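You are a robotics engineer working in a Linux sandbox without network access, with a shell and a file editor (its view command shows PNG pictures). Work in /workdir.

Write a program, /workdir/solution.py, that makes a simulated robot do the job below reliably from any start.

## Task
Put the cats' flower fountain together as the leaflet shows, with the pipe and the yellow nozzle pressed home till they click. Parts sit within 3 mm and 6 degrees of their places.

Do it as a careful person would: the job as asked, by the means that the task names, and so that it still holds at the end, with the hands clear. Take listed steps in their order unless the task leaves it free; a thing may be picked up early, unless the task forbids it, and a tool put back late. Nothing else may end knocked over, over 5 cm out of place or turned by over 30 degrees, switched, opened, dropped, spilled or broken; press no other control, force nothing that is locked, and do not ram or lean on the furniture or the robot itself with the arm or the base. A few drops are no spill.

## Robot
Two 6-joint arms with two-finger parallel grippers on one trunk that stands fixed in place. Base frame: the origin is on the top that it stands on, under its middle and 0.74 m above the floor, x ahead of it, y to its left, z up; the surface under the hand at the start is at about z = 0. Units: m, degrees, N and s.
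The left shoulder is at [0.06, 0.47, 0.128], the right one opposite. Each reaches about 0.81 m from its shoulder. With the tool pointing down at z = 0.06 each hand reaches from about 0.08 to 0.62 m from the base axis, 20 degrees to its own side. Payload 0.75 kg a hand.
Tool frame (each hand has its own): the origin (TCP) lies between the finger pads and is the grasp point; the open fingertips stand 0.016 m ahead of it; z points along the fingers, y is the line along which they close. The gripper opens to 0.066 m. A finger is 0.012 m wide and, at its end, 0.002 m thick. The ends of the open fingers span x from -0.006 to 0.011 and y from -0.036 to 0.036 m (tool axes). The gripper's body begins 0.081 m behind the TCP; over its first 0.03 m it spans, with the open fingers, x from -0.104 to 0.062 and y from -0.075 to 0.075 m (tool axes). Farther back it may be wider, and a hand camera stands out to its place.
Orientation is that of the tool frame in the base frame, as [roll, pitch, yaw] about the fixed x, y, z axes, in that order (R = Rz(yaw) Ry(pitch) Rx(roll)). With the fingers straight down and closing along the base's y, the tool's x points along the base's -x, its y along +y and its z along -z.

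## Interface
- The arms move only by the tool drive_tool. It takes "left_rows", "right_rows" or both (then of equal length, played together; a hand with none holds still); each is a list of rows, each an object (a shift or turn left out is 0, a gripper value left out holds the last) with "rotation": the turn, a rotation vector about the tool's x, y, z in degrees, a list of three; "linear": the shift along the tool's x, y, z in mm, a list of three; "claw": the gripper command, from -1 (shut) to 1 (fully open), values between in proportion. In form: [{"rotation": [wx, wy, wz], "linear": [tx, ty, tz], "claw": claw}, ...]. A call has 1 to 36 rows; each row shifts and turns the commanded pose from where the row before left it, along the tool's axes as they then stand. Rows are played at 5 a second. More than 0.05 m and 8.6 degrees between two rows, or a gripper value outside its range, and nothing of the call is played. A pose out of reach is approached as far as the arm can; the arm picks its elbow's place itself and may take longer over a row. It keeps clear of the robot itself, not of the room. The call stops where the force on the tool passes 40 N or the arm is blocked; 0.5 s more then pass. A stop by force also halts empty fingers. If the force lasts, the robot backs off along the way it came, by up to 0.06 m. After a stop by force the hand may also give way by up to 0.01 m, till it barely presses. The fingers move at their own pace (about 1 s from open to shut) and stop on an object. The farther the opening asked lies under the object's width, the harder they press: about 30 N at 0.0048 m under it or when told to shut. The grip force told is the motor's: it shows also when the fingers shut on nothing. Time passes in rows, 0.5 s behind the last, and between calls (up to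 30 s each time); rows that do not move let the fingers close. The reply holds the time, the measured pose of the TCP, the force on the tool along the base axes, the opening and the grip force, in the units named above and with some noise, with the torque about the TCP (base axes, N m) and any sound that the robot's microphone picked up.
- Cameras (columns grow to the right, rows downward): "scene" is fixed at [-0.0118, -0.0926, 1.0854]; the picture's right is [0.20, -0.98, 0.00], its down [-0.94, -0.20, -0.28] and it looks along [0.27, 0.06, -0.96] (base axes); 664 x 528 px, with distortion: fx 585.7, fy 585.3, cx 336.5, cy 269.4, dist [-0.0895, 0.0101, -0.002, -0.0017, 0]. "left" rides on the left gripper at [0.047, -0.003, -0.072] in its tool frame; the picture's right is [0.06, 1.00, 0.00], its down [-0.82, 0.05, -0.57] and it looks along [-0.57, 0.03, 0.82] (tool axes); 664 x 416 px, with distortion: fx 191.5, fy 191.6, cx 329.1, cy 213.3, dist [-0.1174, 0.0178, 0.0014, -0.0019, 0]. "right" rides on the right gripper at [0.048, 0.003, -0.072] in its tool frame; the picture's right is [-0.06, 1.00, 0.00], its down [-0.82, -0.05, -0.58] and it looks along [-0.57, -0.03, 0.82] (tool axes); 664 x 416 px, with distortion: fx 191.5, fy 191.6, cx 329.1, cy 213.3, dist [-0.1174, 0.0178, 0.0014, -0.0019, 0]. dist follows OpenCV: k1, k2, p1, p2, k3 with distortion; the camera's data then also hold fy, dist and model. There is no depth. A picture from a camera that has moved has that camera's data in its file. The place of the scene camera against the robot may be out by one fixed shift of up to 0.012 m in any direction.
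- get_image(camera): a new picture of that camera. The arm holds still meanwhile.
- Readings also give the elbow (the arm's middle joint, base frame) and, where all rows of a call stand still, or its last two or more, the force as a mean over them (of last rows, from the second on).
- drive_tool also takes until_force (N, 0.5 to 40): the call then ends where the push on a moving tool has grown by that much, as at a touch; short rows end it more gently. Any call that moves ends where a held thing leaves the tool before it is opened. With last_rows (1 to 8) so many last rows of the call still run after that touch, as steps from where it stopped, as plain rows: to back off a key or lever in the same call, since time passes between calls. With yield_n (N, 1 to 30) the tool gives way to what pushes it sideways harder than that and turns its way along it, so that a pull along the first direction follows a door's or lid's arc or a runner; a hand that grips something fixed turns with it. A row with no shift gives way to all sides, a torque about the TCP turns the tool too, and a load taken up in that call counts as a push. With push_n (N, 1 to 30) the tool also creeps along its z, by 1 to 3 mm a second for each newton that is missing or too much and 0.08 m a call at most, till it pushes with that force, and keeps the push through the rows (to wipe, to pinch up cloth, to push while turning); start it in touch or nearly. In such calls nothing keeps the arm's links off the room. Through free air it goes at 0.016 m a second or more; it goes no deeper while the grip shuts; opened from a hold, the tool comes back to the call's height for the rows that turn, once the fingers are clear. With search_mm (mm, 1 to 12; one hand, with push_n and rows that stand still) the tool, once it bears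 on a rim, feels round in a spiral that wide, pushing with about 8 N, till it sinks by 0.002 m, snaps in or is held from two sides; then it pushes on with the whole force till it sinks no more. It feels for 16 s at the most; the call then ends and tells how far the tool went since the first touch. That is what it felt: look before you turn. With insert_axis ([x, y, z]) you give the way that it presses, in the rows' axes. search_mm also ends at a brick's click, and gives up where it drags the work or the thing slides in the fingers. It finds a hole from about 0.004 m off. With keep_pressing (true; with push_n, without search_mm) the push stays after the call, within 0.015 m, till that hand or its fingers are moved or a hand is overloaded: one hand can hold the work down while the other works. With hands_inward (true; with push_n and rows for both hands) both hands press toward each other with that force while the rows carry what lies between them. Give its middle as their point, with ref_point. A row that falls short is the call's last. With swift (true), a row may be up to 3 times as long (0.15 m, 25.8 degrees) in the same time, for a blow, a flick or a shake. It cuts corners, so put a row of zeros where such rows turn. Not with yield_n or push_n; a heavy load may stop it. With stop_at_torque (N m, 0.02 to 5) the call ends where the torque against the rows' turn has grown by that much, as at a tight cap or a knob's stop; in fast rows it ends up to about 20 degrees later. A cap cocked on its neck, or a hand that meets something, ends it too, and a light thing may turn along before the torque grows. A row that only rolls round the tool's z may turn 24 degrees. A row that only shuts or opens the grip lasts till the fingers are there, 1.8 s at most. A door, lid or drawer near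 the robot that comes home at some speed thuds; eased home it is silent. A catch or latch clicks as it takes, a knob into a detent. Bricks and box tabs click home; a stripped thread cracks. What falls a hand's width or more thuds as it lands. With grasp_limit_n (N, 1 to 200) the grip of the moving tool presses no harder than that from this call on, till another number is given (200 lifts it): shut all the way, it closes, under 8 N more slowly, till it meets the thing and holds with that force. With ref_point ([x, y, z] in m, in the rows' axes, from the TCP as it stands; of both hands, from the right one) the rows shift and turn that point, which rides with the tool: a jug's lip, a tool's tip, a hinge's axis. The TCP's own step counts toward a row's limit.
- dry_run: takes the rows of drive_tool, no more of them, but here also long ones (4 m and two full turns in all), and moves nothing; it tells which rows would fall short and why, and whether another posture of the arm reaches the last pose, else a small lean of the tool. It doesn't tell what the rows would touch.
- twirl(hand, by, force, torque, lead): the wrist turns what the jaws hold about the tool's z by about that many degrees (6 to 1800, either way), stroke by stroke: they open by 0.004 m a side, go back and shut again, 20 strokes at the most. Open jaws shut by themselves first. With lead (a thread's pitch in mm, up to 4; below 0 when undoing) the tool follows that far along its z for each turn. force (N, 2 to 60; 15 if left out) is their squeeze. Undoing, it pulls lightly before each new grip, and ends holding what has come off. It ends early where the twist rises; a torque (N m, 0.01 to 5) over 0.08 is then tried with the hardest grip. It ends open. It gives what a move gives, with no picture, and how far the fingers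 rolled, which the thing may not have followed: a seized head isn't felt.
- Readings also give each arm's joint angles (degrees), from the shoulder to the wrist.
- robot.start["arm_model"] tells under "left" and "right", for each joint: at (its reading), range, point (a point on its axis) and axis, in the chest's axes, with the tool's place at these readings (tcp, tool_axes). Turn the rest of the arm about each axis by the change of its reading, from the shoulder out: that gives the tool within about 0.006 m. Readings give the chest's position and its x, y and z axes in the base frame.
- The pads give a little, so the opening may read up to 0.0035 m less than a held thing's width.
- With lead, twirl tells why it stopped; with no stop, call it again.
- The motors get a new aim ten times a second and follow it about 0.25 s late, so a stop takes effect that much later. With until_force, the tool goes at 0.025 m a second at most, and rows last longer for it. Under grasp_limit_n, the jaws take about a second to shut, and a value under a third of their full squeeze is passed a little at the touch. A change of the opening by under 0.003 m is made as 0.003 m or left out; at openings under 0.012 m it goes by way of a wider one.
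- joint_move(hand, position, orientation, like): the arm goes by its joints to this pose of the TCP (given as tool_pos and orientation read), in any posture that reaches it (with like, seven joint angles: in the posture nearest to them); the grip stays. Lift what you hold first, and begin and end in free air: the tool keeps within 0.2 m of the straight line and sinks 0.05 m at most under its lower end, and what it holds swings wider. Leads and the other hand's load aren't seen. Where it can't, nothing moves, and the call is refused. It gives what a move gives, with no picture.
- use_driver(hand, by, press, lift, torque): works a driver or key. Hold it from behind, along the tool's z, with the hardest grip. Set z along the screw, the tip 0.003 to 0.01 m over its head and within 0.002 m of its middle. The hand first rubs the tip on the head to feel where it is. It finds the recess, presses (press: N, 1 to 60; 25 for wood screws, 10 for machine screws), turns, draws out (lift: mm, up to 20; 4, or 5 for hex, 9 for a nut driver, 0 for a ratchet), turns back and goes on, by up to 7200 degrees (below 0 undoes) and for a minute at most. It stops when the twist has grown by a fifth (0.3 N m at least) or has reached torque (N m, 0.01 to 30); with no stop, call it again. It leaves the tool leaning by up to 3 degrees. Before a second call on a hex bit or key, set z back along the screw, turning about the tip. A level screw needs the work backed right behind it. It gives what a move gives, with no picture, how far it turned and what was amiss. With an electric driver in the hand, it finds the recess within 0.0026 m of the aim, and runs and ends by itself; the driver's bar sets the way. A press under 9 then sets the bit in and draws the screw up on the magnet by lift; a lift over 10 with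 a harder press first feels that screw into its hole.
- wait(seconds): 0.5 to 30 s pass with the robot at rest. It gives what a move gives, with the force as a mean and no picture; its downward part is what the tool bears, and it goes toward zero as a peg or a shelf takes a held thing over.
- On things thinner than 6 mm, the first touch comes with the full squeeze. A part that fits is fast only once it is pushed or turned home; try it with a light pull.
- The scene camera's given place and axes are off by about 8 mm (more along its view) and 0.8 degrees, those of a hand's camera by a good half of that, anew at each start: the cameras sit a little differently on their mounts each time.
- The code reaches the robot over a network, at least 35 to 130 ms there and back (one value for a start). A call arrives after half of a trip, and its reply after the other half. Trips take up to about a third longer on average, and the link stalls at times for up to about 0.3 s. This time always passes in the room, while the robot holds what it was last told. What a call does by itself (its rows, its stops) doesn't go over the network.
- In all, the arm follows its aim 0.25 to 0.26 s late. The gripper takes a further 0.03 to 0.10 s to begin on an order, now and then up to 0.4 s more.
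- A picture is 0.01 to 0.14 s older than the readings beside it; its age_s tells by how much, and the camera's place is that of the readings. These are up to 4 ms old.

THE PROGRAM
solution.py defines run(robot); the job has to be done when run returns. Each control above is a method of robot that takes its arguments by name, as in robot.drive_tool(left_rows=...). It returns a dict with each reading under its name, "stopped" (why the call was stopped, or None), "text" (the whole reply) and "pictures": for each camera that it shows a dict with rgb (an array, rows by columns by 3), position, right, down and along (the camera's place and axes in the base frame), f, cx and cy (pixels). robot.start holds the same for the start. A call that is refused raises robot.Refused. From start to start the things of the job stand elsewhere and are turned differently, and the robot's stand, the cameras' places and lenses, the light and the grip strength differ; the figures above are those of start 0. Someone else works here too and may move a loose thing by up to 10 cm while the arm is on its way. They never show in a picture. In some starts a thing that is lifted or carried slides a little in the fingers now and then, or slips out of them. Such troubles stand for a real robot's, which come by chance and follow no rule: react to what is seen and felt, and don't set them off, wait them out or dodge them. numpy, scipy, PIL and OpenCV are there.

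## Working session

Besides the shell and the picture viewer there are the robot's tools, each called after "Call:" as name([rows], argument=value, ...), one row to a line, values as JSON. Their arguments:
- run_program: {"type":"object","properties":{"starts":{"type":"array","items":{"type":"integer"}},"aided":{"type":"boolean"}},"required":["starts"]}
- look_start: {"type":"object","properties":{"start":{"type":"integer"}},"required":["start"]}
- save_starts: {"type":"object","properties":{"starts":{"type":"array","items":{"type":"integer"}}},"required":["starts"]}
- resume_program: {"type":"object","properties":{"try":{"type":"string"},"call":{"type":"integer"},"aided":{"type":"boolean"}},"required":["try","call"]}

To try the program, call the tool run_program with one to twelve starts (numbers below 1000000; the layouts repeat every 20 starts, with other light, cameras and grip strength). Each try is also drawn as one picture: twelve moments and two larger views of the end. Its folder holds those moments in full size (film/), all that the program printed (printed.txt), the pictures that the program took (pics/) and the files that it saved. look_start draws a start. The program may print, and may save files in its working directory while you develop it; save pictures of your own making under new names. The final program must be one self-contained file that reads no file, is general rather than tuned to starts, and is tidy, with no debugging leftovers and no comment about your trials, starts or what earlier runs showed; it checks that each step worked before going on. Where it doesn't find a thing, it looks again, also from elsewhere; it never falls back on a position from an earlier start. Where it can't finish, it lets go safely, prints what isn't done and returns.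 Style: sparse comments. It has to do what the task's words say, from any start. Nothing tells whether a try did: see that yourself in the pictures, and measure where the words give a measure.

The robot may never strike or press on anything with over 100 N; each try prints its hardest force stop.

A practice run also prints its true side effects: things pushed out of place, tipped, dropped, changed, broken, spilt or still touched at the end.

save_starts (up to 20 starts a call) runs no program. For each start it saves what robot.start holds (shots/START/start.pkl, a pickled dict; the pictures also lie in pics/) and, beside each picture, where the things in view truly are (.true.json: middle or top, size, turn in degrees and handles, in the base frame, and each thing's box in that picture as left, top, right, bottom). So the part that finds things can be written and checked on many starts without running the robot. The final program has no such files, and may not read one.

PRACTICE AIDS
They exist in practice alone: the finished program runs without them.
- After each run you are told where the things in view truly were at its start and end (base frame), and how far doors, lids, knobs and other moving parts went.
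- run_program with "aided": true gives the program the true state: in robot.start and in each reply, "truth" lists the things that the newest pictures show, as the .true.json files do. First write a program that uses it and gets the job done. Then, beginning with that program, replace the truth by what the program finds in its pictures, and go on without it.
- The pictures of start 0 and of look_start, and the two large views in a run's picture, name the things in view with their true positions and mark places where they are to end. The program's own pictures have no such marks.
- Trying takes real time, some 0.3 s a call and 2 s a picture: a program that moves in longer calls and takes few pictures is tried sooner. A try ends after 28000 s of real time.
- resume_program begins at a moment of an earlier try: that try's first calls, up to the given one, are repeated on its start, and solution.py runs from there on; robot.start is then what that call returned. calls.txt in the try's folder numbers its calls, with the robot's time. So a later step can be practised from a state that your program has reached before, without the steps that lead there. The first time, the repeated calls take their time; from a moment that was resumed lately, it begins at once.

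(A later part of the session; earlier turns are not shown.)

```bash
cd /workdir && wc -l src/*.py && cat src/p6_task.py
```

```text
  304 src/p1_shapes.py
  291 src/p2_vision.py
  255 src/p3_arm.py
  264 src/p4_eyes.py
  191 src/p5_plan.py
  481 src/p6_task.py
 1786 total


# ---------------------------------------------------------------- the job

# A part's place in the basin, and how far above it the part meets what guides it.
SEATS = {
    'pump': ((8, 0, 6), 8),
    'sponge': ((47, 0, 6), 8),
    'pipe': ((0, 0, 36), 11),
    'holder': ((0, 0, 54), 80),
    'filter': ((56.5, 0, 3.9), 5),
    'cover': ((0, 0, 79), 53),
    'flower': ((0, 0, 107), 27),
    'nozzle': ((0, 0, 126), 9),
}
THREADED = ('holder', 'cover', 'flower', 'nozzle')
ASIDE = [(0, 0), (0, 0), (1.3, 0), (-1.3, 0), (0, 1.3), (0, -1.3)]
LOOKOUTS = [np.array([x, y, 10]) for x in (290, 400, 190) for y in (0, 150, -150, 300, -300, 450, -450)]


class Job:
    def __init__(self, robot):
        self.robot, self.belief = robot, Belief()
        self.arms = [Arm(robot, self.belief, name, self.on_reply) for name in ('left', 'right')]
        names = 'basin pump sponge pipe holder filter filter cover flower nozzle tray tray cup'.split()
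        self.parts = [Part(self.belief, name) for name in names]
        self.basin, self.pump, _, self.pipe, self.holder, _, _, self.cover = self.parts[:8]
        self.steps, self.trays, self.cup = self.parts[1:10], self.parts[10:12], self.parts[12]
        self.eyes = Eyes(robot, self.belief, self.arms, self.parts)
        self.planner = Planner(self.arms, self.parts)
        self.done, self.clicks, self.adrift = [], 0, False

    def on_reply(self, reply):
        heard = str(reply.get('heard'))
        self.clicks += heard.count('snap') - heard.count('pop')
        for arm in self.arms:
            arm.read(reply)

    def other(self, arm):
        return self.arms[arm is self.arms[0]]

    # Moving and looking

    def rise(self, arm):
        missing = self.planner.ceiling(arm.load) - arm.lowest(arm.tool.world)
        if missing > 4:
            self.check(arm, arm.slide(shift(z=missing) @ arm.tool.world, 18))

    def go(self, arm, goal):
        if apart(goal, arm.tool.world) > 12:
            self.rise(arm)
            self.check(arm, arm.travel(goal))

    def check(self, arm, reply):
        if reply['stopped']:
            arm.drive([{}] * 5)
        self.check_grip(arm)
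        if reply['stopped']:
            raise Trouble(f'the {arm.name} arm was {reply["stopped"]}')

    def rest(self, *arms):
        for arm in arms:
            self.go(arm, shift(280, 440 * arm.side, 240) @ DOWN)

    def view(self, target, slant, *wanted, side=0):
        """Looks at a place with the nearest free hand that can."""
        for arm in sorted(self.arms, key=lambda arm: -arm.side * target[1]):
            if not arm.load:
                self.rest(self.other(arm))
                tool = self.planner.lookout(arm, target, self.other(arm).balls(), slant, side)
                if tool is not None:
                    self.go(arm, tool)
                    return self.eyes.look(arm.camera, *wanted)
        return self.eyes.look(self.eyes.scene)

    def search(self, parts):
        """Looks for parts from above, then from ever more places, till a hand's camera has seen each."""
        hints = [tray.middle for tray in self.trays if tray.known] + LOOKOUTS
        views = [(target, slant) for slant in (12, 32) for target in hints]
        self.rest(*self.arms)
        picture = self.eyes.look(self.eyes.scene)
        for _ in range(len(views)):
            for part in parts:
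                if not part.known:
                    self.eyes.find(picture, part)
            parts = [part for part in parts if not (picture.camera.arm and picture.sure(part))]
            if not parts:
                return
            found = [part for part in parts if part.known]
            target, slant = (found[0].middle, 12) if found else views.pop(0)
            picture = self.view(target, slant, *found)
            if found and found[0] not in picture.seen:
                found[0].known = False
        raise Trouble('not found: ' + ', '.join(part.name for part in parts))

    def orient(self, part):
        """Settles which way round a part stands whose outline is the same both ways."""
        votes = 0
        for slant in (None, 8, 20, 0, 30):
            picture = self.eyes.look(self.eyes.scene) if slant is None else self.view(part.middle, slant, part)
            votes += self.eyes.turned(picture, part)
            if slant is not None and abs(votes) > 25:
                break
        if votes > 0:
            part.move(turn(Z, 180))

    def survey(self):
        for arm in self.arms:
            self.eyes.calibrate(arm)
        self.search([self.cover, self.holder, self.basin])
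        self.rest(*self.arms)
        picture = self.eyes.look(self.eyes.scene)
        for tray, part in zip(self.trays, (self.cover, self.holder)):
            self.eyes.find_tray(picture, tray, part)
        self.orient(self.basin)
        self.search(sorted((part for part in self.steps if not part.known), key=lambda part: -part.shape.size))
        self.cup.parent, self.cup.known = self.pipe, True
        self.cup.attach(None)
        self.orient(self.pump)

    def recover(self, part):
        """Finds a part that has fallen or was moved, however it lies."""
        lost = np.append(part.middle[:2], 30)
        self.rest(*self.arms)
        for target in [None, lost] + sorted(LOOKOUTS, key=lambda target: norm(target - lost)):
            picture = self.eyes.look(self.eyes.scene) if target is None else self.view(target, 10)
            guesses = self.eyes.guess(picture, part, lost)
            if guesses and guesses[0][0] > 0.5 and self.confirm(part, guesses):
                return
        raise Trouble(f'the {part.name} is nowhere to be seen')

    def confirm(self, part, guesses):
        """Looks at the best guess from three sides, and adopts the pose that suits all views."""
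        middle, views = part.shape.middle, []
        target = carry(guesses[0][1], middle)
        for slant, side in ((5, 0), (28, -40), (28, 40)):
            picture = self.view(target, slant, side=side)
            guesses = guesses if views else guesses + self.eyes.guess(picture, part, target)
            views.append((picture, picture.camera.world, self.eyes.viewer(picture, part)))
        verdicts = [self.eyes.judge(part, views, T) for _, T in guesses if norm((carry(T, middle) - target)[:2]) < 100]
        upright = 0.04 if part.dropped else 0.12
        merit, T = max(verdicts, key=lambda verdict: verdict[0] + upright * (tilt_of(verdict[1]) < 10))
        part.known = merit > 0.5
        if part.known:
            part.reset(None, T, spread(2.5, 2.5, 3, 3))
            missed = self.eyes.look(picture.camera, part).missed
            part.flatten()
            # It may have knocked its neighbours away.
            for other, fit in missed.items():
                if other in self.steps and other is not part and other.state == 'loose' and fit.quality < 0.2:
                    self.lose(other)
        return part.known

    def find_fountain(self):
        """Finds the basin again, with all that is in it."""
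        top = self.cover if self.cover in self.done else self.basin
        self.rest(*self.arms)
        for slant in (12, 25, 5, 35):
            self.basin.loosen(spread(40, 0, 0, 12))
            self.eyes.look(self.eyes.scene, top)
            if self.view(self.basin.middle, slant, top).sure(top):
                self.adrift = False
                return
        raise Trouble('the basin is nowhere to be seen')

    # Taking

    def fetch(self, part):
        """Takes a part and lifts it."""
        try:
            arm, grasp, *_ = self.planner.plan(part, self.seat(part))
        except Trouble:
            self.lose(part)
            raise
        self.rest(self.other(arm))
        self.go(arm, self.planner.above(part, part.world, grasp.T))
        arm.grip(grasp.opening)
        try:
            self.approach(arm, part, grasp)
            arm.grip(0, grasp.squeeze)
            if not 0.55 * grasp.width < arm.width < grasp.width + 5:
                arm.grip(grasp.opening)
                raise Trouble(f'the grip on the {part.name} failed')
        except Trouble:
            if part.known:
                part.shunned.append((arm, grasp.T))
            self.rise(arm)
            self.lose(part)
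            raise
        self.hold(arm, part, grasp)
        arm.slide(shift(z=25) @ arm.tool.world, 5)
        self.inspect(arm, [arm.camera])
        self.rise(arm)

    def approach(self, arm, part, grasp):
        """Brings the open fingers down round a part, looking on the way."""
        seen, lift = False, (arm.tool.world - part.world @ grasp.T)[2, 3]
        for k, height in enumerate((min(45, lift), 12, 0)):
            picture = self.eyes.look(arm.camera, part)
            seen |= part in picture.seen
            if part in picture.missed or k and not seen:
                part.known = False
                raise Trouble(f'the {part.name} is not where it was')
            reply = arm.slide(shift(z=height) @ part.world @ grasp.T, 12 if height else 5)
            if reply['stopped'] or arm.force[2] > 15:
                raise Trouble(f'the hand is blocked over the {part.name}')
        self.eyes.look(arm.camera, part)
        arm.settle(part.world @ grasp.T, 1.2, grasp.pad)
        if grasp.depth < 8:
            arm.slide(shift(z=-2) @ part.world @ grasp.T, 1, touching=True)
        self.eyes.look(arm.camera, part)

    def hold(self, arm, part, grasp):
        """Closing has centred the part between the fingers and set it square to them."""
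        arm.load, arm.held_width = part, arm.width
        part.state, part.grasp, part.origin = 'held', grasp, part.world
        if part.name == 'sponge' and not grasp.yaw % 180:
            part.shape = SHAPES['squeezed sponge']
        part.attach(arm.tool)
        part.loosen(spread(0.7, 0.5, 1.5, 1.5))
        closing, pad = grasp.T[:3, 1], carry(grasp.T, grasp.pad)
        ways = [np.append(closing, np.cross(pad, closing)) / 0.2, np.append((0, 0, 0), np.cross(Z, closing)) / (0.5 * DEG)]
        if len(GRIPS[part.name][1]) < len(ROUND):
            ways.append(np.append((0, 0, 0), Z) / (0.7 * DEG))
        self.belief.constrain(part, arm.tool, inv(grasp.T), np.transpose(ways) @ ways)

    def lose(self, part):
        part.attach(None)
        part.state, part.known, part.shape = 'loose', False, SHAPES[part.name]

    def check_grip(self, arm):
        if arm.load and arm.width < 0.6 * arm.held_width:
            part, arm.load = arm.load, None
            part.dropped = True
            self.lose(part)
            raise Trouble(f'the {part.name} has slipped out of the fingers')

    def inspect(self, arm, cameras, *wanted):
        """Looks how the load lies in the fingers."""
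        self.check_grip(arm)
        arm.load.loosen(spread(0.2, 0.2, 0.3, 0.25))
        pictures = []
        for camera in cameras:
            clear = any(picture.sure(arm.load, 0.68) for picture in pictures)
            pictures.append(self.eyes.look(camera, *wanted, *([] if clear else [arm.load])))
        return pictures

    # Putting

    def seat(self, part):
        place = SEATS[part.name][0]
        if part.name == 'filter':
            return self.holder.world @ turn(Z, 180 * (self.steps.index(part) % 2)) @ shift(*place)
        return self.basin.world @ shift(*place)

    def depth(self, part):
        return part.world[2, 3] - self.seat(part)[2, 3]

    def goal(self, part, height):
        """The tool's pose that holds the part this far above its seat."""
        T = shift(z=height) @ level(self.seat(part)) @ turn(Z, part.turned)
        if part.name in THREADED:
            axis = carry(self.pipe.world, Z * (T[2, 3] - self.pipe.world[2, 3]).clip(0, 98))
            guided = np.interp(SEATS[part.name][1] - height, (12, 30), (1, 0.3))
            T[:2, 3] += guided * (axis - T[:3, 3])[:2]
        elif part is self.pipe:
            T[:2, 3] = carry(self.pump.world, np.array([-8, 0, 41]))[:2]
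        return shift(*part.aside) @ T @ inv(part.T)

    def post(self, arm, part, high):
        """Sets the other hand where its camera sees the part go in."""
        helper, low = self.other(arm), self.goal(part, 0)
        poses, hull = [high, low] + arm.route(arm.tool.world, high), part.shape.hull
        balls = [arm.balls(T, arm.angles(T)[0]) for T in poses] + [(carry(T @ part.T, hull), np.full(len(hull), 5)) for T in poses]
        target = (self.goal(part, SEATS[part.name][1]) @ part.T)[:3, 3]
        tool = self.planner.lookout(helper, target, [np.concatenate(some) for some in zip(*balls)], 55)
        if tool is None:
            self.rest(helper)
            return []
        self.go(helper, tool)
        self.eyes.look(helper.camera, self.basin)
        return [helper.camera]

    def watch(self, arm, cameras, strict=False):
        family = [self.basin] + self.done
        pictures = self.inspect(arm, cameras, *family)
        if strict and not any(picture.sure(part) for picture in pictures for part in family):
            pictures.append(self.eyes.look(self.eyes.scene, *family))
        seen = [part for picture in pictures for part in family if part in picture.seen]
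        missed = [part for picture in pictures for part in family if part in picture.missed]
        if not seen and (strict or missed) or strict and len(missed) > len(seen):
            self.adrift = True
            raise Trouble('the basin is not where it was')

    def put(self, part, arm):
        mouth, cameras = SEATS[part.name][1], [arm.camera]
        part.aside = (0, 0)
        high = self.planner.above(part, self.goal(part, 0) @ part.T, inv(part.T))
        if part.name in THREADED or part is self.pipe:
            self.rise(arm)
            cameras += self.post(arm, part, high)
        else:
            self.rest(self.other(arm))
        self.go(arm, high)
        self.watch(arm, cameras, True)
        for height in (mouth + 16, mouth + 6):
            arm.slide(self.goal(part, height), 8)
            self.watch(arm, cameras)
        for attempt, part.aside in enumerate(ASIDE):
            self.align(part, arm, mouth + 3.5)
            if self.insert(part, arm, cameras, attempt):
                return self.release(arm, self.basin)
            arm.slide(shift(z=max(2, mouth + 6 - self.depth(part))) @ arm.tool.world, 3, touching=True)
            arm.load.loosen(spread(0.5, 0.7, 1.5, 1))
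            self.watch(arm, cameras)
        part.shunned.append((arm, inv(part.T)))
        raise Trouble(f'the {part.name} does not go in')

    def align(self, part, arm, height):
        """Brings the part over its place in like strokes, in which the joints' friction repeats."""
        goal = self.goal(part, height)
        for k in range(5):
            arm.stroke(goal, 1 / (k + 1.5))
            miss = (arm.tool.world @ part.T - goal @ part.T)[:3, 3]
            if norm(miss * (1, 1, 0.15)) < 0.6 + 0.15 * k:
                return

    def lower(self, part, arm, end):
        """Lowers a part step by step; False if it bears on something first."""
        height = self.depth(part)
        while height > end:
            height = max(end, height - (6 if 9 < height < SEATS[part.name][1] - 5 else 3))
            arm.slide(self.goal(part, height), 1.5, touching=True)
            self.check_grip(arm)
            if self.depth(part) - height > (3 if arm.force[2] > 7 else 6.5):
                return False
        return True

    def insert(self, part, arm, cameras, attempt):
        if part.name in ('holder', 'cover'):
            if not self.lower(part, arm, 37 if part is self.holder else 13):
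                return False
            self.watch(arm, cameras)
        self.lower(part, arm, -5)
        if self.depth(part) > 3.5 and attempt % 3 == 1 and part.name in ('pump', 'pipe', 'filter'):
            arm.feel()
        firm = part.name in CLICKING and part.grasp.sound
        if firm and not self.clicked(part) and self.depth(part) < CLICKING[part.name]:
            arm.press(self.goal(part, 0), lambda: self.clicked(part))
            part.loosen(spread(0.5, 1.5, 1.5, 1))
        self.inspect(arm, cameras)
        if firm and not (part is self.pipe and attempt):
            return self.clicked(part)
        return self.clicked(part) or self.depth(part) < CLICKING.get(part.name, 2.8)

    def clicked(self, part):
        return part.name in CLICKING and self.clicks > (part is not self.pipe)

    def release(self, arm, parent):
        part, opening = arm.load, arm.load.grasp.opening
        arm.relax()
        arm.load = None
        part.attach(parent)
        part.loosen(spread(0.7, 1, 1, 1.5))
        part.state, part.shape = 'put', SHAPES[part.name]
        for _ in range(3):
            arm.grip(opening)
            if arm.width > opening - 4:
                break
            arm.grip(part.grasp.width + 1)
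            arm.slide(shift(z=4) @ arm.tool.world, 2)
        arm.slide(shift(z=30) @ arm.tool.world, 6)
        part.loosen(spread(0.5, 0.7, 0.7, 1))
        pictures = [self.eyes.look(arm.camera, part)]
        self.rise(arm)
        return pictures + [self.eyes.look(arm.camera, part)]

    def set_down(self, part, arm, place):
        self.rest(self.other(arm))
        self.go(arm, self.planner.above(part, place, inv(part.T)))
        self.inspect(arm, [arm.camera])
        arm.slide(shift(z=8) @ place @ inv(part.T), 12)
        arm.slide(shift(z=-2) @ place @ inv(part.T), 2, touching=True)
        self.check_grip(arm)
        self.release(arm, None)
        part.flatten()
        part.state = 'loose'

    # Checking

    def astray(self, part):
        T, period = inv(self.seat(part)) @ part.world, part.shape.period
        return (norm(T[:2, 3]) > 3.5 or not -4.5 < T[2, 3] < 2.2 or tilt_of(T) > (2.2 if part.shape.size > 60 else 4.5)
                or bool(period) and abs(wrap(yaw_of(T), period)) > 4.5)

    def shown_seated(self, part, pictures):
        """Whether the pictures show the part in its place; in doubt, more are taken."""
        for slant in (25, 45):
            if any(picture.sure(part) for picture in pictures) and not self.astray(part):
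                break
            pictures = pictures + [self.view(part.middle, slant, part, self.basin)]
        if not any(part in picture.seen for picture in pictures):
            self.lose(part)
        return part.known and not self.astray(part)

    def seated(self, part, pictures):
        """Whether the part is home, by its click if it has one; if so, that is added to the belief."""
        if not (self.clicked(part) if part.name in CLICKING else self.shown_seated(part, pictures)):
            return False
        T = shift(*(inv(self.basin.world) @ self.seat(part))[:3, 3]) @ turn(Z, yaw_of(part.T))
        sigma = spread(1.3, 0.4, 1 if part.name in CLICKING else 0.4, 1e3)
        if not part.known or self.astray(part):
            part.reset(self.basin, T, spread(1.3, 1, 1.5, 1))
        self.belief.constrain(part, self.basin, T, np.diag(sigma ** -2))
        part.state, part.known = 'seated', True
        return True

    def advance(self, part):
        """Takes the part one step nearer to its place; True once it sits there."""
        for arm in self.arms:
            self.check_grip(arm)
        if self.clicked(part):
            for arm in self.arms:
                if arm.load:
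                    self.release(arm, self.basin)
            return self.seated(part, [])
        if self.adrift:
            self.find_fountain()
        if not part.known:
            self.recover(part)
            for other in self.steps:
                with contextlib.suppress(Trouble):
                    if not other.known:
                        self.recover(other)
        if part.state != 'held':
            self.fetch(part)
        seat = self.seat(part)
        arm, _, place, home = self.planner.plan(part, seat)
        if not home:
            self.set_down(part, arm, place)
            return False
        part.turned = yaw_of(place) - yaw_of(seat)
        if self.seated(part, self.put(part, arm)):
            return True
        part.shunned.append((arm, part.grasp.T))
        return False

    def install(self, part):
        for _ in range(18):
            try:
                if self.advance(part):
                    return self.done.append(part)
            except Trouble as trouble:
                print(f'Trouble with the {part.name}: {trouble}.')
        raise Trouble(f'the {part.name} would not go into its place')

    def work(self):
        self.survey()
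        for part in self.steps:
            self.install(part)

    def withdraw(self):
        """Puts back what a hand still holds, and takes both hands away."""
        for arm in self.arms:
            with contextlib.suppress(Trouble):
                if arm.load:
                    self.set_down(arm.load, arm, arm.load.origin)
        for arm in self.arms:
            with contextlib.suppress(Trouble):
                self.rest(arm)


def run(robot):
    job = Job(robot)
    try:
        job.work()
    except (Trouble, robot.Refused, np.linalg.LinAlgError) as trouble:
        print(f'Stopped: {trouble}. Not in place:', ', '.join(part.name for part in job.steps if part not in job.done))
    else:
        print('The fountain is put together.')
    job.withdraw()
```

```bash
cd /workdir && cat src/p4_eyes.py && cat dev/build.py dev/wrap.py dev/x_drop.py
```

```text
# ---------------------------------------------------------------- looking

WORK_ZONE = np.array([(110, -600), (520, 600)])
FALL_ZONE = np.array([(-60, -650), (580, 650)])
TRAY_FLOOR = 5


class Eyes:
    def __init__(self, robot, belief, arms, parts):
        self.robot, self.belief, self.arms, self.parts = robot, belief, arms, parts
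        self.scene = Frame(belief, None, Picture(robot.start['pictures']['scene']).pose, spread(7, 10, 0.7, 0.7))
        self.scene.name, self.scene.arm = 'scene', None
        self.random = np.random.default_rng(0)

    def shoot(self, camera):
        picture = Picture(self.robot.get_image(camera=camera.name)['pictures'][camera.name])
        picture.camera, picture.seen, picture.missed = camera, {}, {}
        if camera.arm:
            camera.arm.now_at(picture.pose @ inv(camera.arm.mount))
            picture.bare = picture.clear.copy()
            picture.mask_fingers(inv(camera.T), camera.arm.width)
        return picture

    def viewer(self, picture, part):
        """A function from the part's pose before the camera to those of its edges that show."""
        camera = inv(picture.camera.world)
        others = [(other.shape, camera @ other.world) for other in self.parts if other.there and other is not part]
        balls = [arm.balls() for arm in self.arms if arm is not picture.camera.arm]
        centres, radii = carry(camera, np.vstack([b[0] for b in balls])), np.concatenate([b[1] for b in balls])

        def in_line(points, centres, radii):
            length = norm(points, axis=1, keepdims=True)
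            along = points / length @ centres.T
            nearest = along.clip(0, length)
            return (centres ** 2).sum(1) - 2 * nearest * along + nearest ** 2 < radii ** 2

        def visible(T):
            edges = part.shape.edges
            edges = edges[faces(edges, T[None])[0] & picture.shows(carry(T, edges[:, :3]))]
            points, middle = carry(T, edges[:, :3]), carry(T, part.shape.middle)[None]
            near = in_line(middle, centres, radii + part.shape.size)[0]
            hidden = in_line(points, centres[near], radii[near]).any(1)
            for shape, W in others + [(part.shape, T)]:
                if in_line(middle, carry(W, shape.middle)[None], shape.size + part.shape.size).any():
                    hidden |= shape.hides(carry(inv(W), points), inv(W)[:3, 3], -0.5 if W is T else 1.3)
            return edges[~hidden]

        return visible

    def climb(self, picture, edges, poses, blur, shake, most=120):
        """The best of many poses, bettered in ever sharper pictures. `shake` moves one by about a pixel."""
        edges = edges[faces(edges, poses[:60]).mean(0) > 0.12]
        edges = edges[self.random.permutation(len(edges))[:most]]
        scores = np.concatenate([picture.scores(edges, some, blur) for some in np.array_split(poses, len(poses) // 3000 + 1)])
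        poses = poses[np.argsort(-scores)[:30]]
        while blur > 0.9:
            twists = self.random.standard_normal((len(poses), 30, 6)) @ shake.T * blur * 0.6
            twists[:, 0] = 0
            poses, blur = np.repeat(poses, 30, 0) @ as_poses(twists.reshape(-1, 6)), blur / 1.6
            scores = picture.scores(edges, poses, blur).reshape(-1, 30)
            best = np.arange(len(scores)) * 30 + scores.argmax(1)
            poses = poses[np.concatenate([np.argsort(-scores.ravel())[:10], best[np.argsort(-scores.max(1))[:20]]])]
        return poses

    @staticmethod
    def floor(picture, shape, T):
        """The part of a fit's error that no number of edge points averages out."""
        ray = carry(T, shape.middle)
        pixel = norm(ray) / picture.focal[0]
        along = T[:3, :3].T @ ray / shape.size * 0.12 * pixel
        covariance = np.diag(np.repeat([0.1 + 0.08 * pixel, 0.15 * pixel / shape.size + 0.05 * DEG], 3) ** 2)
        covariance[:3, :3] += np.outer(along, along)
        return covariance

    def fit(self, picture, part, tries=1):
        return self.match(picture, part.shape, self.viewer(picture, part), *self.belief.expect(part, picture.camera), tries)

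    def match(self, picture, shape, visible, expected, covariance, tries=1):
        """Fits a shape near where it is expected; None if too little of it would show."""
        floor, edges = self.floor(picture, shape, expected), visible(expected)
        if len(edges) < 18:
            return None
        uv = picture.project(carry(expected, edges[:, :3]))
        extent = np.sqrt(uv.var(0).sum())
        if extent < 2.5:
            return None
        root = np.linalg.cholesky(covariance + floor)
        draw = lambda count: expected @ as_poses(self.random.standard_normal((count, 6)) @ root.T * 1.2)
        stray = np.sqrt(np.mean([(picture.project(carry(T, edges[:, :3])) - uv) ** 2 for T in draw(20)]))
        starts = [expected] if stray < 3 else []
        for k in range(tries if stray > 1 else 0):
            blur = 1.6 ** round(np.log(np.clip(min(stray / (3 + 2 * k), extent / 4), 1, 7)) / np.log(1.6))
            starts.append(self.climb(picture, edges, draw(min(int(200 * stray), 3000)), blur, root / stray)[0])
        fits = [Fit(picture, visible, start, expected, covariance + floor) for start in starts]
        fit = max(fits, key=lambda fit: fit.merit - 0.002 * fit.surprise ** 2)
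        fit.floor = floor
        fit.good = fit.merit > np.interp(stray, (1.5, 5), (0.42, 0.52)) and fit.surprise < 4.8
        return fit

    def accept(self, picture, part, fit):
        self.belief.fuse(part, picture.camera, fit.pose, fit.information, fit.force, fit.floor)
        picture.seen[part] = fit

    def doubt(self, picture, part, fit):
        """Allows that the part has moved or the arm is not where it seems, if that fits clearly better."""
        before = self.belief.P.copy()
        part.unsettle()
        if part.root is not part and all(other.root is not part.root for other in picture.seen):
            part.root.unsettle()
        if picture.camera.arm and not picture.seen and part.state != 'held':
            picture.camera.arm.doubt()
        wide = self.fit(picture, part, 3)
        if wide and wide.good and wide.merit > 0.55:
            margin = 0.05 + 0.01 * wide.surprise ** 2 if part.state in ('held', 'put') else 0.15 + 8 / (fit.count + 1)
            if wide.merit > fit.merit + (margin if fit.surprise < 4.8 else -0.02):
                return wide
        self.belief.P = before
        return fit

    def look(self, camera, *wanted):
        """Takes a picture and updates the belief by all known parts in it, the clearest first."""
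        picture = self.shoot(camera)
        fits = {part: self.fit(picture, part) for part in self.parts if part.there and part.shape.colour}
        for part in sorted(filter(fits.get, fits), key=lambda part: -fits[part].merit * fits[part].count ** 0.15):
            fit = self.fit(picture, part) if picture.seen else fits[part]
            for arm in self.arms:
                if arm.load is part and arm is not camera.arm and fit and fit.merit > 0.55 and fit.surprise > 3.8:
                    arm.doubt()
                    fit = self.fit(picture, part)
            if fit and not (fit.good and fit.quality > 0.75):
                if part in wanted and fit.count > 25 or fit.count > 100 and not fit.good and not picture.seen:
                    fit = self.doubt(picture, part, fit)
            if fit and fit.good:
                self.accept(picture, part, fit)
            elif fit and fit.count > 30 and fit.quality < 0.35:
                picture.missed[part] = fit
        return picture

    def turned(self, picture, part):
        """By how many edge points the part fits better when it is turned half round."""
        met = []
        for _ in range(2):
            fit = self.fit(picture, part)
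            met.append(fit.met.sum() if fit and fit.count else 0)
            part.move(turn(Z, 180))
        return met[1] - met[0]

    def calibrate(self, arm):
        """Finds the hand camera's mount from the open fingers in its picture."""
        picture = self.shoot(arm.camera)
        picture.clear, edges = picture.bare, finger_edges(arm.width)
        expected, covariance = self.belief.expect(arm.tool, arm.camera)
        root = np.linalg.cholesky(covariance)
        poses = expected @ as_poses(self.random.standard_normal((3000, 6)) @ root.T * 1.2)
        start = self.climb(picture, edges, poses, 1.6 ** 3, root / 8)[0]
        floor = np.diag(spread(0.2, 0.3, 0.15, 0.15) ** 2)
        fit = Fit(picture, lambda T: edges, start, expected, covariance + floor)
        if fit.quality > 0.6:
            self.belief.fuse(arm.tool, arm.camera, fit.pose, fit.information, fit.force, floor)

    def find_tray(self, picture, tray, part):
        """Looks for the rim of the tray that a part lies on."""
        camera = picture.camera.world
        twists = self.random.uniform(-1, 1, (12000, 6)) * spread(65, 0, 0, 2)
        poses = inv(camera) @ level(shift(z=-part.world[2, 3]) @ part.world) @ as_poses(twists)
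        shake = np.diag([1, 1, 0, 0, 0, 1 / 200]) * camera[2, 3] / picture.focal[0]
        tray.T, tray.known = camera @ self.climb(picture, tray.shape.edges, poses, 1.6, shake, 400)[0], True

    def clues(self, picture, part, rest, lost):
        """The rays through a part's colour, for each mm that they fall, and how likely each is to hit it."""
        shape, camera = part.shape, picture.camera.world
        eye, drop = camera[:3, 3], camera[2, 3] - TRAY_FLOOR - carry(rest, shape.anchor[0] * Z)[2]
        blur = max(1, 0.4 * shape.anchor[1] * picture.focal[0] / drop)
        like = cv2.GaussianBlur(picture.likeness(KEYS.index(shape.colour)), (0, 0), blur) * picture.clear
        v, u = np.nonzero(like[::2, ::2] > 0.3)
        if len(u) < 2:
            return None, np.zeros(1)
        rays = picture.rays(np.column_stack([u, v]) * 2.0) @ camera[:3, :3].T
        rays /= (-rays[:, 2:]).clip(0.01)
        places, zone = (eye + rays * drop)[:, :2], WORK_ZONE if lost is None else FALL_ZONE
        chance = like[2 * v, 2 * u] ** 3 * ((places > zone[0]) & (places < zone[1])).all(1)
        if lost is not None:
            chance *= 0.01 + np.exp(-0.5 * (norm(places - lost[:2], axis=1) / 80) ** 2)
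        for other in self.parts:
            if other.there and other is not part and other.shape.colour:
                local = inv(other.world)
                if lost is None:
                    chance *= other.shape.distance(carry(local, np.insert(places, 2, 8, 1))) > 3
                elif other.shape.colour == shape.colour:
                    chance *= ~other.shape.hides(carry(local, eye + rays * eye[2]), carry(local, eye), 2)
        return rays, chance

    def propose(self, picture, part, rest=ONE, lost=None, count=20000):
        """A few likely poses of a part that lies like `rest`; if `lost` at some place, also askew on other things."""
        shape, camera = part.shape, picture.camera.world
        eye, (height, size) = camera[:3, 3], shape.anchor
        rays, chance = self.clues(picture, part, rest, lost)
        if not chance.any():
            return []
        rays = rays[self.random.choice(len(rays), count, p=chance / chance.sum())]
        yaws = np.arctan2(-rays[:, 1], -rays[:, 0]) + self.random.uniform(0, shape.period if rest is ONE else 360, count) * DEG
        poses, floors = as_poses(np.outer(yaws, (0, 0, 0, 0, 0, 1))) @ rest, TRAY_FLOOR * (part.name != 'basin')
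        shake = np.diag([1, 1, 0, 0, 0, bool(shape.period) / shape.size])
        if lost is not None:
            tilts = self.random.standard_normal((count, 6)) * spread(0, 0, 12, 0) * self.random.integers(0, 2, (count, 1))
            over_basin = norm((lost - self.parts[0].middle)[:2]) < 150 + shape.size
            poses, floors = as_poses(tilts) @ poses, self.random.uniform(0, 95 if over_basin else 12, count)
            shake = np.diag([1, 1, 1, 1 / shape.size, 1 / shape.size, bool(shape.period) / shape.size])
        poses[:, 2, 3] = floors - (poses[:, 2, :3] @ shape.hull.T).min(1)
        patch = height * poses[:, :3, 2]
        poses[:, :2, 3] = (eye + rays * (eye[2] - poses[:, 2, 3] - patch[:, 2])[:, None] - patch)[:, :2]
        poses[:, :2, 3] += self.random.normal(0, 0.25 * size, (count, 2))
        pixel = (eye[2] - height) / picture.focal[0]
        blur = 1.6 ** round(np.log(np.clip(shape.size / pixel / 16, 1.6, 4)) / np.log(1.6))
        best = []
        for T in camera @ self.climb(picture, shape.edges, inv(camera) @ poses, blur, shake * pixel):
            if len(best) < 4 and all(norm(T[:3, 3] - other[:3, 3]) > 8 for other in best):
                best.append(T)
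        if rest is ONE and shape.period == 360:
            return best + [T @ turn(Z, 180) for T in best]
        if rest is not ONE and not shape.period:
            return best + [T @ shift(*shape.middle) @ pose(spin(rest[2, :3] * np.pi), 0) @ shift(*-shape.middle) for T in best]
        return best

    def find(self, picture, part):
        """Looks for a part that stands as it was laid out, and adopts the best pose if it fits well."""
        sigma = spread(8, 2 * (part.name != 'basin') + 0.2, 0.1, 6 * bool(part.shape.period) + 0.1)
        best = None
        for T in self.propose(picture, part):
            part.reset(None, T, sigma)
            expected, covariance = self.belief.expect(part, picture.camera)
            floor = self.floor(picture, part.shape, expected)
            fit = Fit(picture, self.viewer(picture, part), expected, expected, covariance + floor)
            fit.floor, fit.start = floor, T
            if best is None or fit.merit > best.merit:
                best = fit
        part.known = best is not None and best.merit > 0.5
        if part.known:
            part.reset(None, best.start, sigma)
            self.accept(picture, part, best)
        return best

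    def guess(self, picture, part, lost):
        """Merits and poses of a lost part, lying on any of its sides; the best first."""
        camera, visible = picture.camera.world, self.viewer(picture, part)
        guesses = []
        for rest in part.shape.rests:
            starts = [inv(camera) @ T for T in self.propose(picture, part, rest, lost)]
            fits = [Fit(picture, visible, T, T, np.diag(spread(4, 4, 5, 5) ** 2)) for T in starts]
            guesses += [(fit.merit, camera @ fit.pose) for fit in sorted(fits, key=lambda fit: -fit.merit)[:3]]
        return sorted((guess for guess in guesses if guess[0] > 0.4), key=lambda guess: -guess[0])

    def judge(self, part, views, T):
        """How well a guess holds up in several views, and the pose that they agree on."""
        covariance, merits = np.diag(spread(10, 10, 8, 8) ** 2), []
        for picture, camera, visible in views * 2:
            fit = self.match(picture, part.shape, visible, inv(camera) @ T, covariance)
            merits.append(fit.merit if fit else 0.35)
            if fit and fit.good:
                T = camera @ fit.pose
                covariance = np.linalg.inv(np.linalg.inv(covariance) + fit.information) + np.diag(spread(1.2, 1.2, 0.7, 0.7) ** 2)
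        return np.mean(merits[len(views):]), T
# build.py [final] | - [expfile] | run_start:call[,run_start:call...] expfile
import sys,glob,base64,zlib,pickle
s=''.join(open(f).read() for f in sorted(glob.glob('/workdir/src/p[1-9]*.py')))
a=sys.argv[1:]
if a!=['final']:
    s+=open('/workdir/dev/wrap.py').read(); R={}
    for spec in a[0].split(',') if a and a[0]!='-' else []:
        run,n=spec.split(':'); run='/workdir/runs/'+run.replace('_','_start'); f=sorted(glob.glob(f'{run}/ck_{n}_*.pkl'))[0]
        t=[l[2]['time_s'] for l in pickle.load(open(run+'/log.pkl','rb'))[:int(n)] if 'time_s' in l[2]][-1]
        R[t]=base64.b64encode(zlib.compress(open(f,'rb').read())).decode(); print(f,t)
    s+='RESUME=%r\n'%R
    if len(a)>1: s+=open(a[1]).read()
open('/workdir/solution.py','w').write(s); compile(s,'s','exec')


# ================================================================ DEV WRAPPER
import pickle, io, time, base64, traceback, zlib
np.set_printoptions(precision=1, suppress=True, linewidth=250, floatmode='fixed', sign=' ')
NAMES={'fountain basin':'basin','fountain pump':'pump','intake sponge':'sponge','filter holder':'holder','carbon filter':'filter','fountain cover':'cover','fountain flower':'flower','riser pipe':'pipe','yellow nozzle':'nozzle','flower fountain tray':'tray'}
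class D: pass
D.log=[]; D.n=0; D.truth={}; D.t=0; D.out=None; D.npic=0; D.job=None; D.tic=time.process_time()
def say(*a):
    D.out.write(' '.join(str(x) for x in a)+'\n'); D.out.flush()
class Proxy:
    def __init__(s, r): s.r=r; s.start=r.start; s.Refused=r.Refused
    def __getattr__(s, k):
        def f(**kw):
            D.n+=1
            try: rep=getattr(s.r,k)(**kw)
            except s.Refused as e:
                say('#%d REFUSED'%D.n,k,e); raise
            D.log.append((k,kw,{a:b for a,b in rep.items() if a!='pictures'}|({'pictures':{c:{x:y for x,y in p.items() if x!='rgb'} for c,p in rep['pictures'].items()}} if 'pictures' in rep else {})))
            if 'time_s' in rep: D.t=rep['time_s']
            if k=='get_image' and rep.get('truth'): D.truth=rep['truth']
            if k!='get_image':
                h='left' if 'left_rows' in kw or kw.get('hand')=='left' else 'right'
                ex={a:b for a,b in rep.items() if a not in ('text','truth','pictures','time_s','stopped') and not a.startswith(('left','right','chest'))}
                say('#%d t%.1f'%(D.n,D.t),h[0],len(kw.get(h+'_rows',[])),'grip' if 'grasp_limit_n' in kw else 'feel' if 'search_mm' in kw else {a:b for a,b in kw.items() if 'rows' not in a} or '',np.array(rep[h+'_tool_pos'])*1000,'F',np.array(rep[h+'_force']),'w%.1f'%(rep[h+'_width']*1000),rep['stopped'] or '', 'HEARD '+str(rep['heard']) if 'heard' in rep else '')
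            return rep
        return f
def true_of(part):
    th=D.truth if isinstance(D.truth,list) else D.truth.get('things',[])
    c=[t for t in th if NAMES.get(t['name'])==part.name]
    if not c: return None
    m=carry(part.world,part.shape.middle)
    return min(c,key=lambda t:norm(np.array(t['centre'])*1000-m))
def err(part):
    t=true_of(part)
    if t is None: return ''
    e=carry(part.world,part.shape.middle)-np.array(t['centre'])*1000
    return '(%.1f %.1f %.1f y%.1f t%.0f/%s)'%(*e,wrap(yaw_of(part.world)-t['yaw'],part.shape.period) if part.shape.period else 0,tilt_of(part.world),t['tilt'])
def dumps(job):
    class P(pickle.Pickler):
        def persistent_id(s,o):
            if isinstance(o,Proxy): return ('robot','')
            if isinstance(o,type) and globals().get(o.__name__) is o: return ('cls',o.__name__)
            if isinstance(o,Shape): return ('shape',[k for k,v in SHAPES.items() if v is o][0])
    b=io.BytesIO(); P(b).dump(job); return b.getvalue()
def loads(b,robot):
    class U(pickle.Unpickler):
        def persistent_load(s,i): return robot if i[0]=='robot' else globals()[i[1]] if i[0]=='cls' else SHAPES[i[1]]
    return U(io.BytesIO(b)).load()
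def brief(a):
    return 'pic' if isinstance(a,Picture) else a.name if hasattr(a,'name') else 'g(%d,%d,%d%s)'%(a.height,a.yaw,a.lean,'' if a.depth==8 else ',d%d'%a.depth) if isinstance(a,Grasp) else '%s/%.0f'%(a[:3,3],yaw_of(a)) if isinstance(a,np.ndarray) and a.ndim==2 else '[%s]'%','.join(map(brief,a)) if isinstance(a,(list,tuple)) else '%.1f'%a if isinstance(a,float) else str(a)
def traced(cls,name,check=False):
    if not hasattr(cls,name): return
    f=getattr(cls,name)
    def g(s,*a,**k):
        say('==',name,*map(brief,a[:1] if name=='confirm' else a),'call',D.n)
        if check: open('ck_%d_%s.pkl'%(D.n,name),'wb').write(dumps((s,a,D.n)))
        try: r=f(s,*a,**k)
        except Trouble as e:
            say('== TROUBLE in',name,e); raise
        if r is not None and not isinstance(r,(Picture,list)): say('==',name,'->',brief(r))
        return r
    g.__name__=name
    setattr(cls,name,g)
for n_ in 'search fetch release set_down seated find_fountain orient align confirm'.split(): traced(Job,n_)
for n_ in 'advance put insert recover'.split(): traced(Job,n_,True)
traced(Planner,'plan')
_stroke=Arm.stroke
def stroke(s,goal,*a):
    _stroke(s,goal,*a); say('   miss',(s.tool.world@s.load.T-goal@s.load.T)[:3,3])
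Arm.stroke=stroke
_doubt=Eyes.doubt
def doubt(s,p,part,fit):
    f=_doubt(s,p,part,fit); p.all[part]=f; f.doubted='' if f is fit else '*%.2f'%fit.quality; return f
Eyes.doubt=doubt
_turned=Eyes.turned
def turned(s,p,part):
    v=_turned(s,p,part); say('   vote',part.name,'%.0f'%v); return v
Eyes.turned=turned
_shoot,_fit,_look,_find=Eyes.shoot,Eyes.fit,Eyes.look,Eyes.find
def shoot(s,camera):
    p=_shoot(s,camera); p.all={}; p.n=D.n; return p
def fit(s,picture,part,*a,**k):
    f=_fit(s,picture,part,*a,**k)
    if f: picture.all[part]=f
    return f
def draw(p,tag=''):
    im=cv2.resize(p.rgb[...,::-1].clip(0,255).astype(np.uint8),None,fx=2,fy=2,interpolation=cv2.INTER_CUBIC)
    for f in p.all.values():
        if f.count:
            for u,m in zip(p.project(carry(f.pose,f.edges[:,:3])),f.met): cv2.circle(im,tuple((((u+.5)*2-.5)*16).astype(int)),14,(255,0,255) if m>.3 else (0,0,255),-1,cv2.LINE_AA,4)
    cv2.imwrite('o%04d.jpg'%p.n,im if not p.camera.arm else im[:560,164:1164],[cv2.IMWRITE_JPEG_QUALITY,88])
def look(s,camera,*w,**k):
    open('s%04d.pkl'%(D.n+1),'wb').write(zlib.compress(dumps((s,camera,w)),1))
    p=_look(s,camera,*w,**k)
    say('#%d'%p.n,camera.name.upper(),*['%s%s%.2f/%d/%.1f%s%s'%(pt.name[:3],':' if pt in p.seen else '!',f.quality,f.count,f.surprise,getattr(f,'doubted',''),err(pt) if pt in w or pt.name in('basin','pipe') else '') for pt,f in p.all.items()])
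    draw(p); return p
def find(s,p,part,*a,**k):
    f=_find(s,p,part,*a,**k)
    say('   find',part.name,p.camera.name,f and '%.2f/%d'%(f.merit,f.count),part.known and (brief(part.world),err(part)))
    if f: p.all[part]=f; draw(p)
    return f
Eyes.shoot,Eyes.fit,Eyes.look,Eyes.find=shoot,fit,look,find
_guess,_judge=Eyes.guess,Eyes.judge
def what(part,T): return '%s u%s'%(carry(T,part.shape.middle).round().astype(int),T[2,:3])
def guess(s,p,part,lost):
    g=_guess(s,p,part,lost); t=true_of(part)
    say('   guess',p.camera.name,*['%.2f%s'%(m,what(part,T)) for m,T in g[:3]],'TRUE',t and (t['centre'],t['tilt'])); return g
def judge(s,part,views,T):
    m,U=_judge(s,part,views,T); say('   judge %.2f'%m,what(part,U)); return m,U
Eyes.guess,Eyes.judge=guess,judge
DROPS={}; FORCE=[]
_follow,_hold=Arm.follow,Job.hold
def hold(s,arm,part,grasp):
    _hold(s,arm,part,grasp); D.fall=None
    if D.rng.random()<DROPS.get(part.name,0) and not part.dropped: D.fall=D.rng.uniform(20,130) if D.rng.random()<.7 else D.rng.uniform(0.1,1)**0.7*(norm((part.world-s.seat(part))[:2,3])+230)
def follow(s,path,**k):
    if s.load and getattr(D,'fall',None):
        pts=np.array([s.joints.forward(q)[0][:3,3] for q in [s.joints.q]+list(path)]); L=np.cumsum(norm(np.diff(pts,axis=0),axis=1))
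        if L[-1]>D.fall:
            i=int(np.searchsorted(L,D.fall)); D.fall=None; D.openat=(max(0,min(i,len(path)-1)-1),(s.width+8)/33-1); say('== INJECT DROP',s.load.name)
            r=_follow(s,path[:i+2],**k); s.grip(0); return dict(r,stopped='stopped: the held thing left the tool')
        D.fall-=L[-1]
    return _follow(s,path,**k)
_drive=Arm.drive
def drive(s,rows,**k):
    if getattr(D,'openat',None):
        i,c=D.openat; D.openat=None; rows=list(rows); i=min(i,len(rows)-1); rows[i]=dict(rows[i],claw=min(1,c))
    return _drive(s,rows,**k)
Arm.follow,Job.hold,Arm.drive=follow,hold,drive
_run=run
def run(robot):
    D.out=open('trace.txt','w'); r=Proxy(robot); D.rng=np.random.default_rng(int(abs(robot.start['left_force'][0]*1000+robot.start['right_tool_pos'][0]*1e6+robot.start['left_tool_pos'][1]*1e7)))
    try:
        if RESUME:
            job,a,D.n=loads(zlib.decompress(base64.b64decode(RESUME[min(RESUME,key=lambda t:abs(t-robot.start.get("time_s",0)))])),r); job.on_reply(robot.start) if 'time_s' in robot.start else 0; resumed(job,*a)
        else: _run(r)
    except Exception:
        say(traceback.format_exc()); print(traceback.format_exc()[-500:])
    finally:
        pickle.dump(D.log,open('log.pkl','wb')); print('calls',D.n,'t',D.t,'cpu %.0f'%(time.process_time()-D.tic))
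_run0=_run
def _run(r):
    early=D.rng.random()<EARLY
    DROPS.update(dict(pump=.6,sponge=.6,pipe=.7,flower=.5,nozzle=.5,cover=.4) if early else dict(holder=.7,filter=.6,cover=.7,flower=.7,nozzle=.7))
    _run0(r)
EARLY=0.55
```

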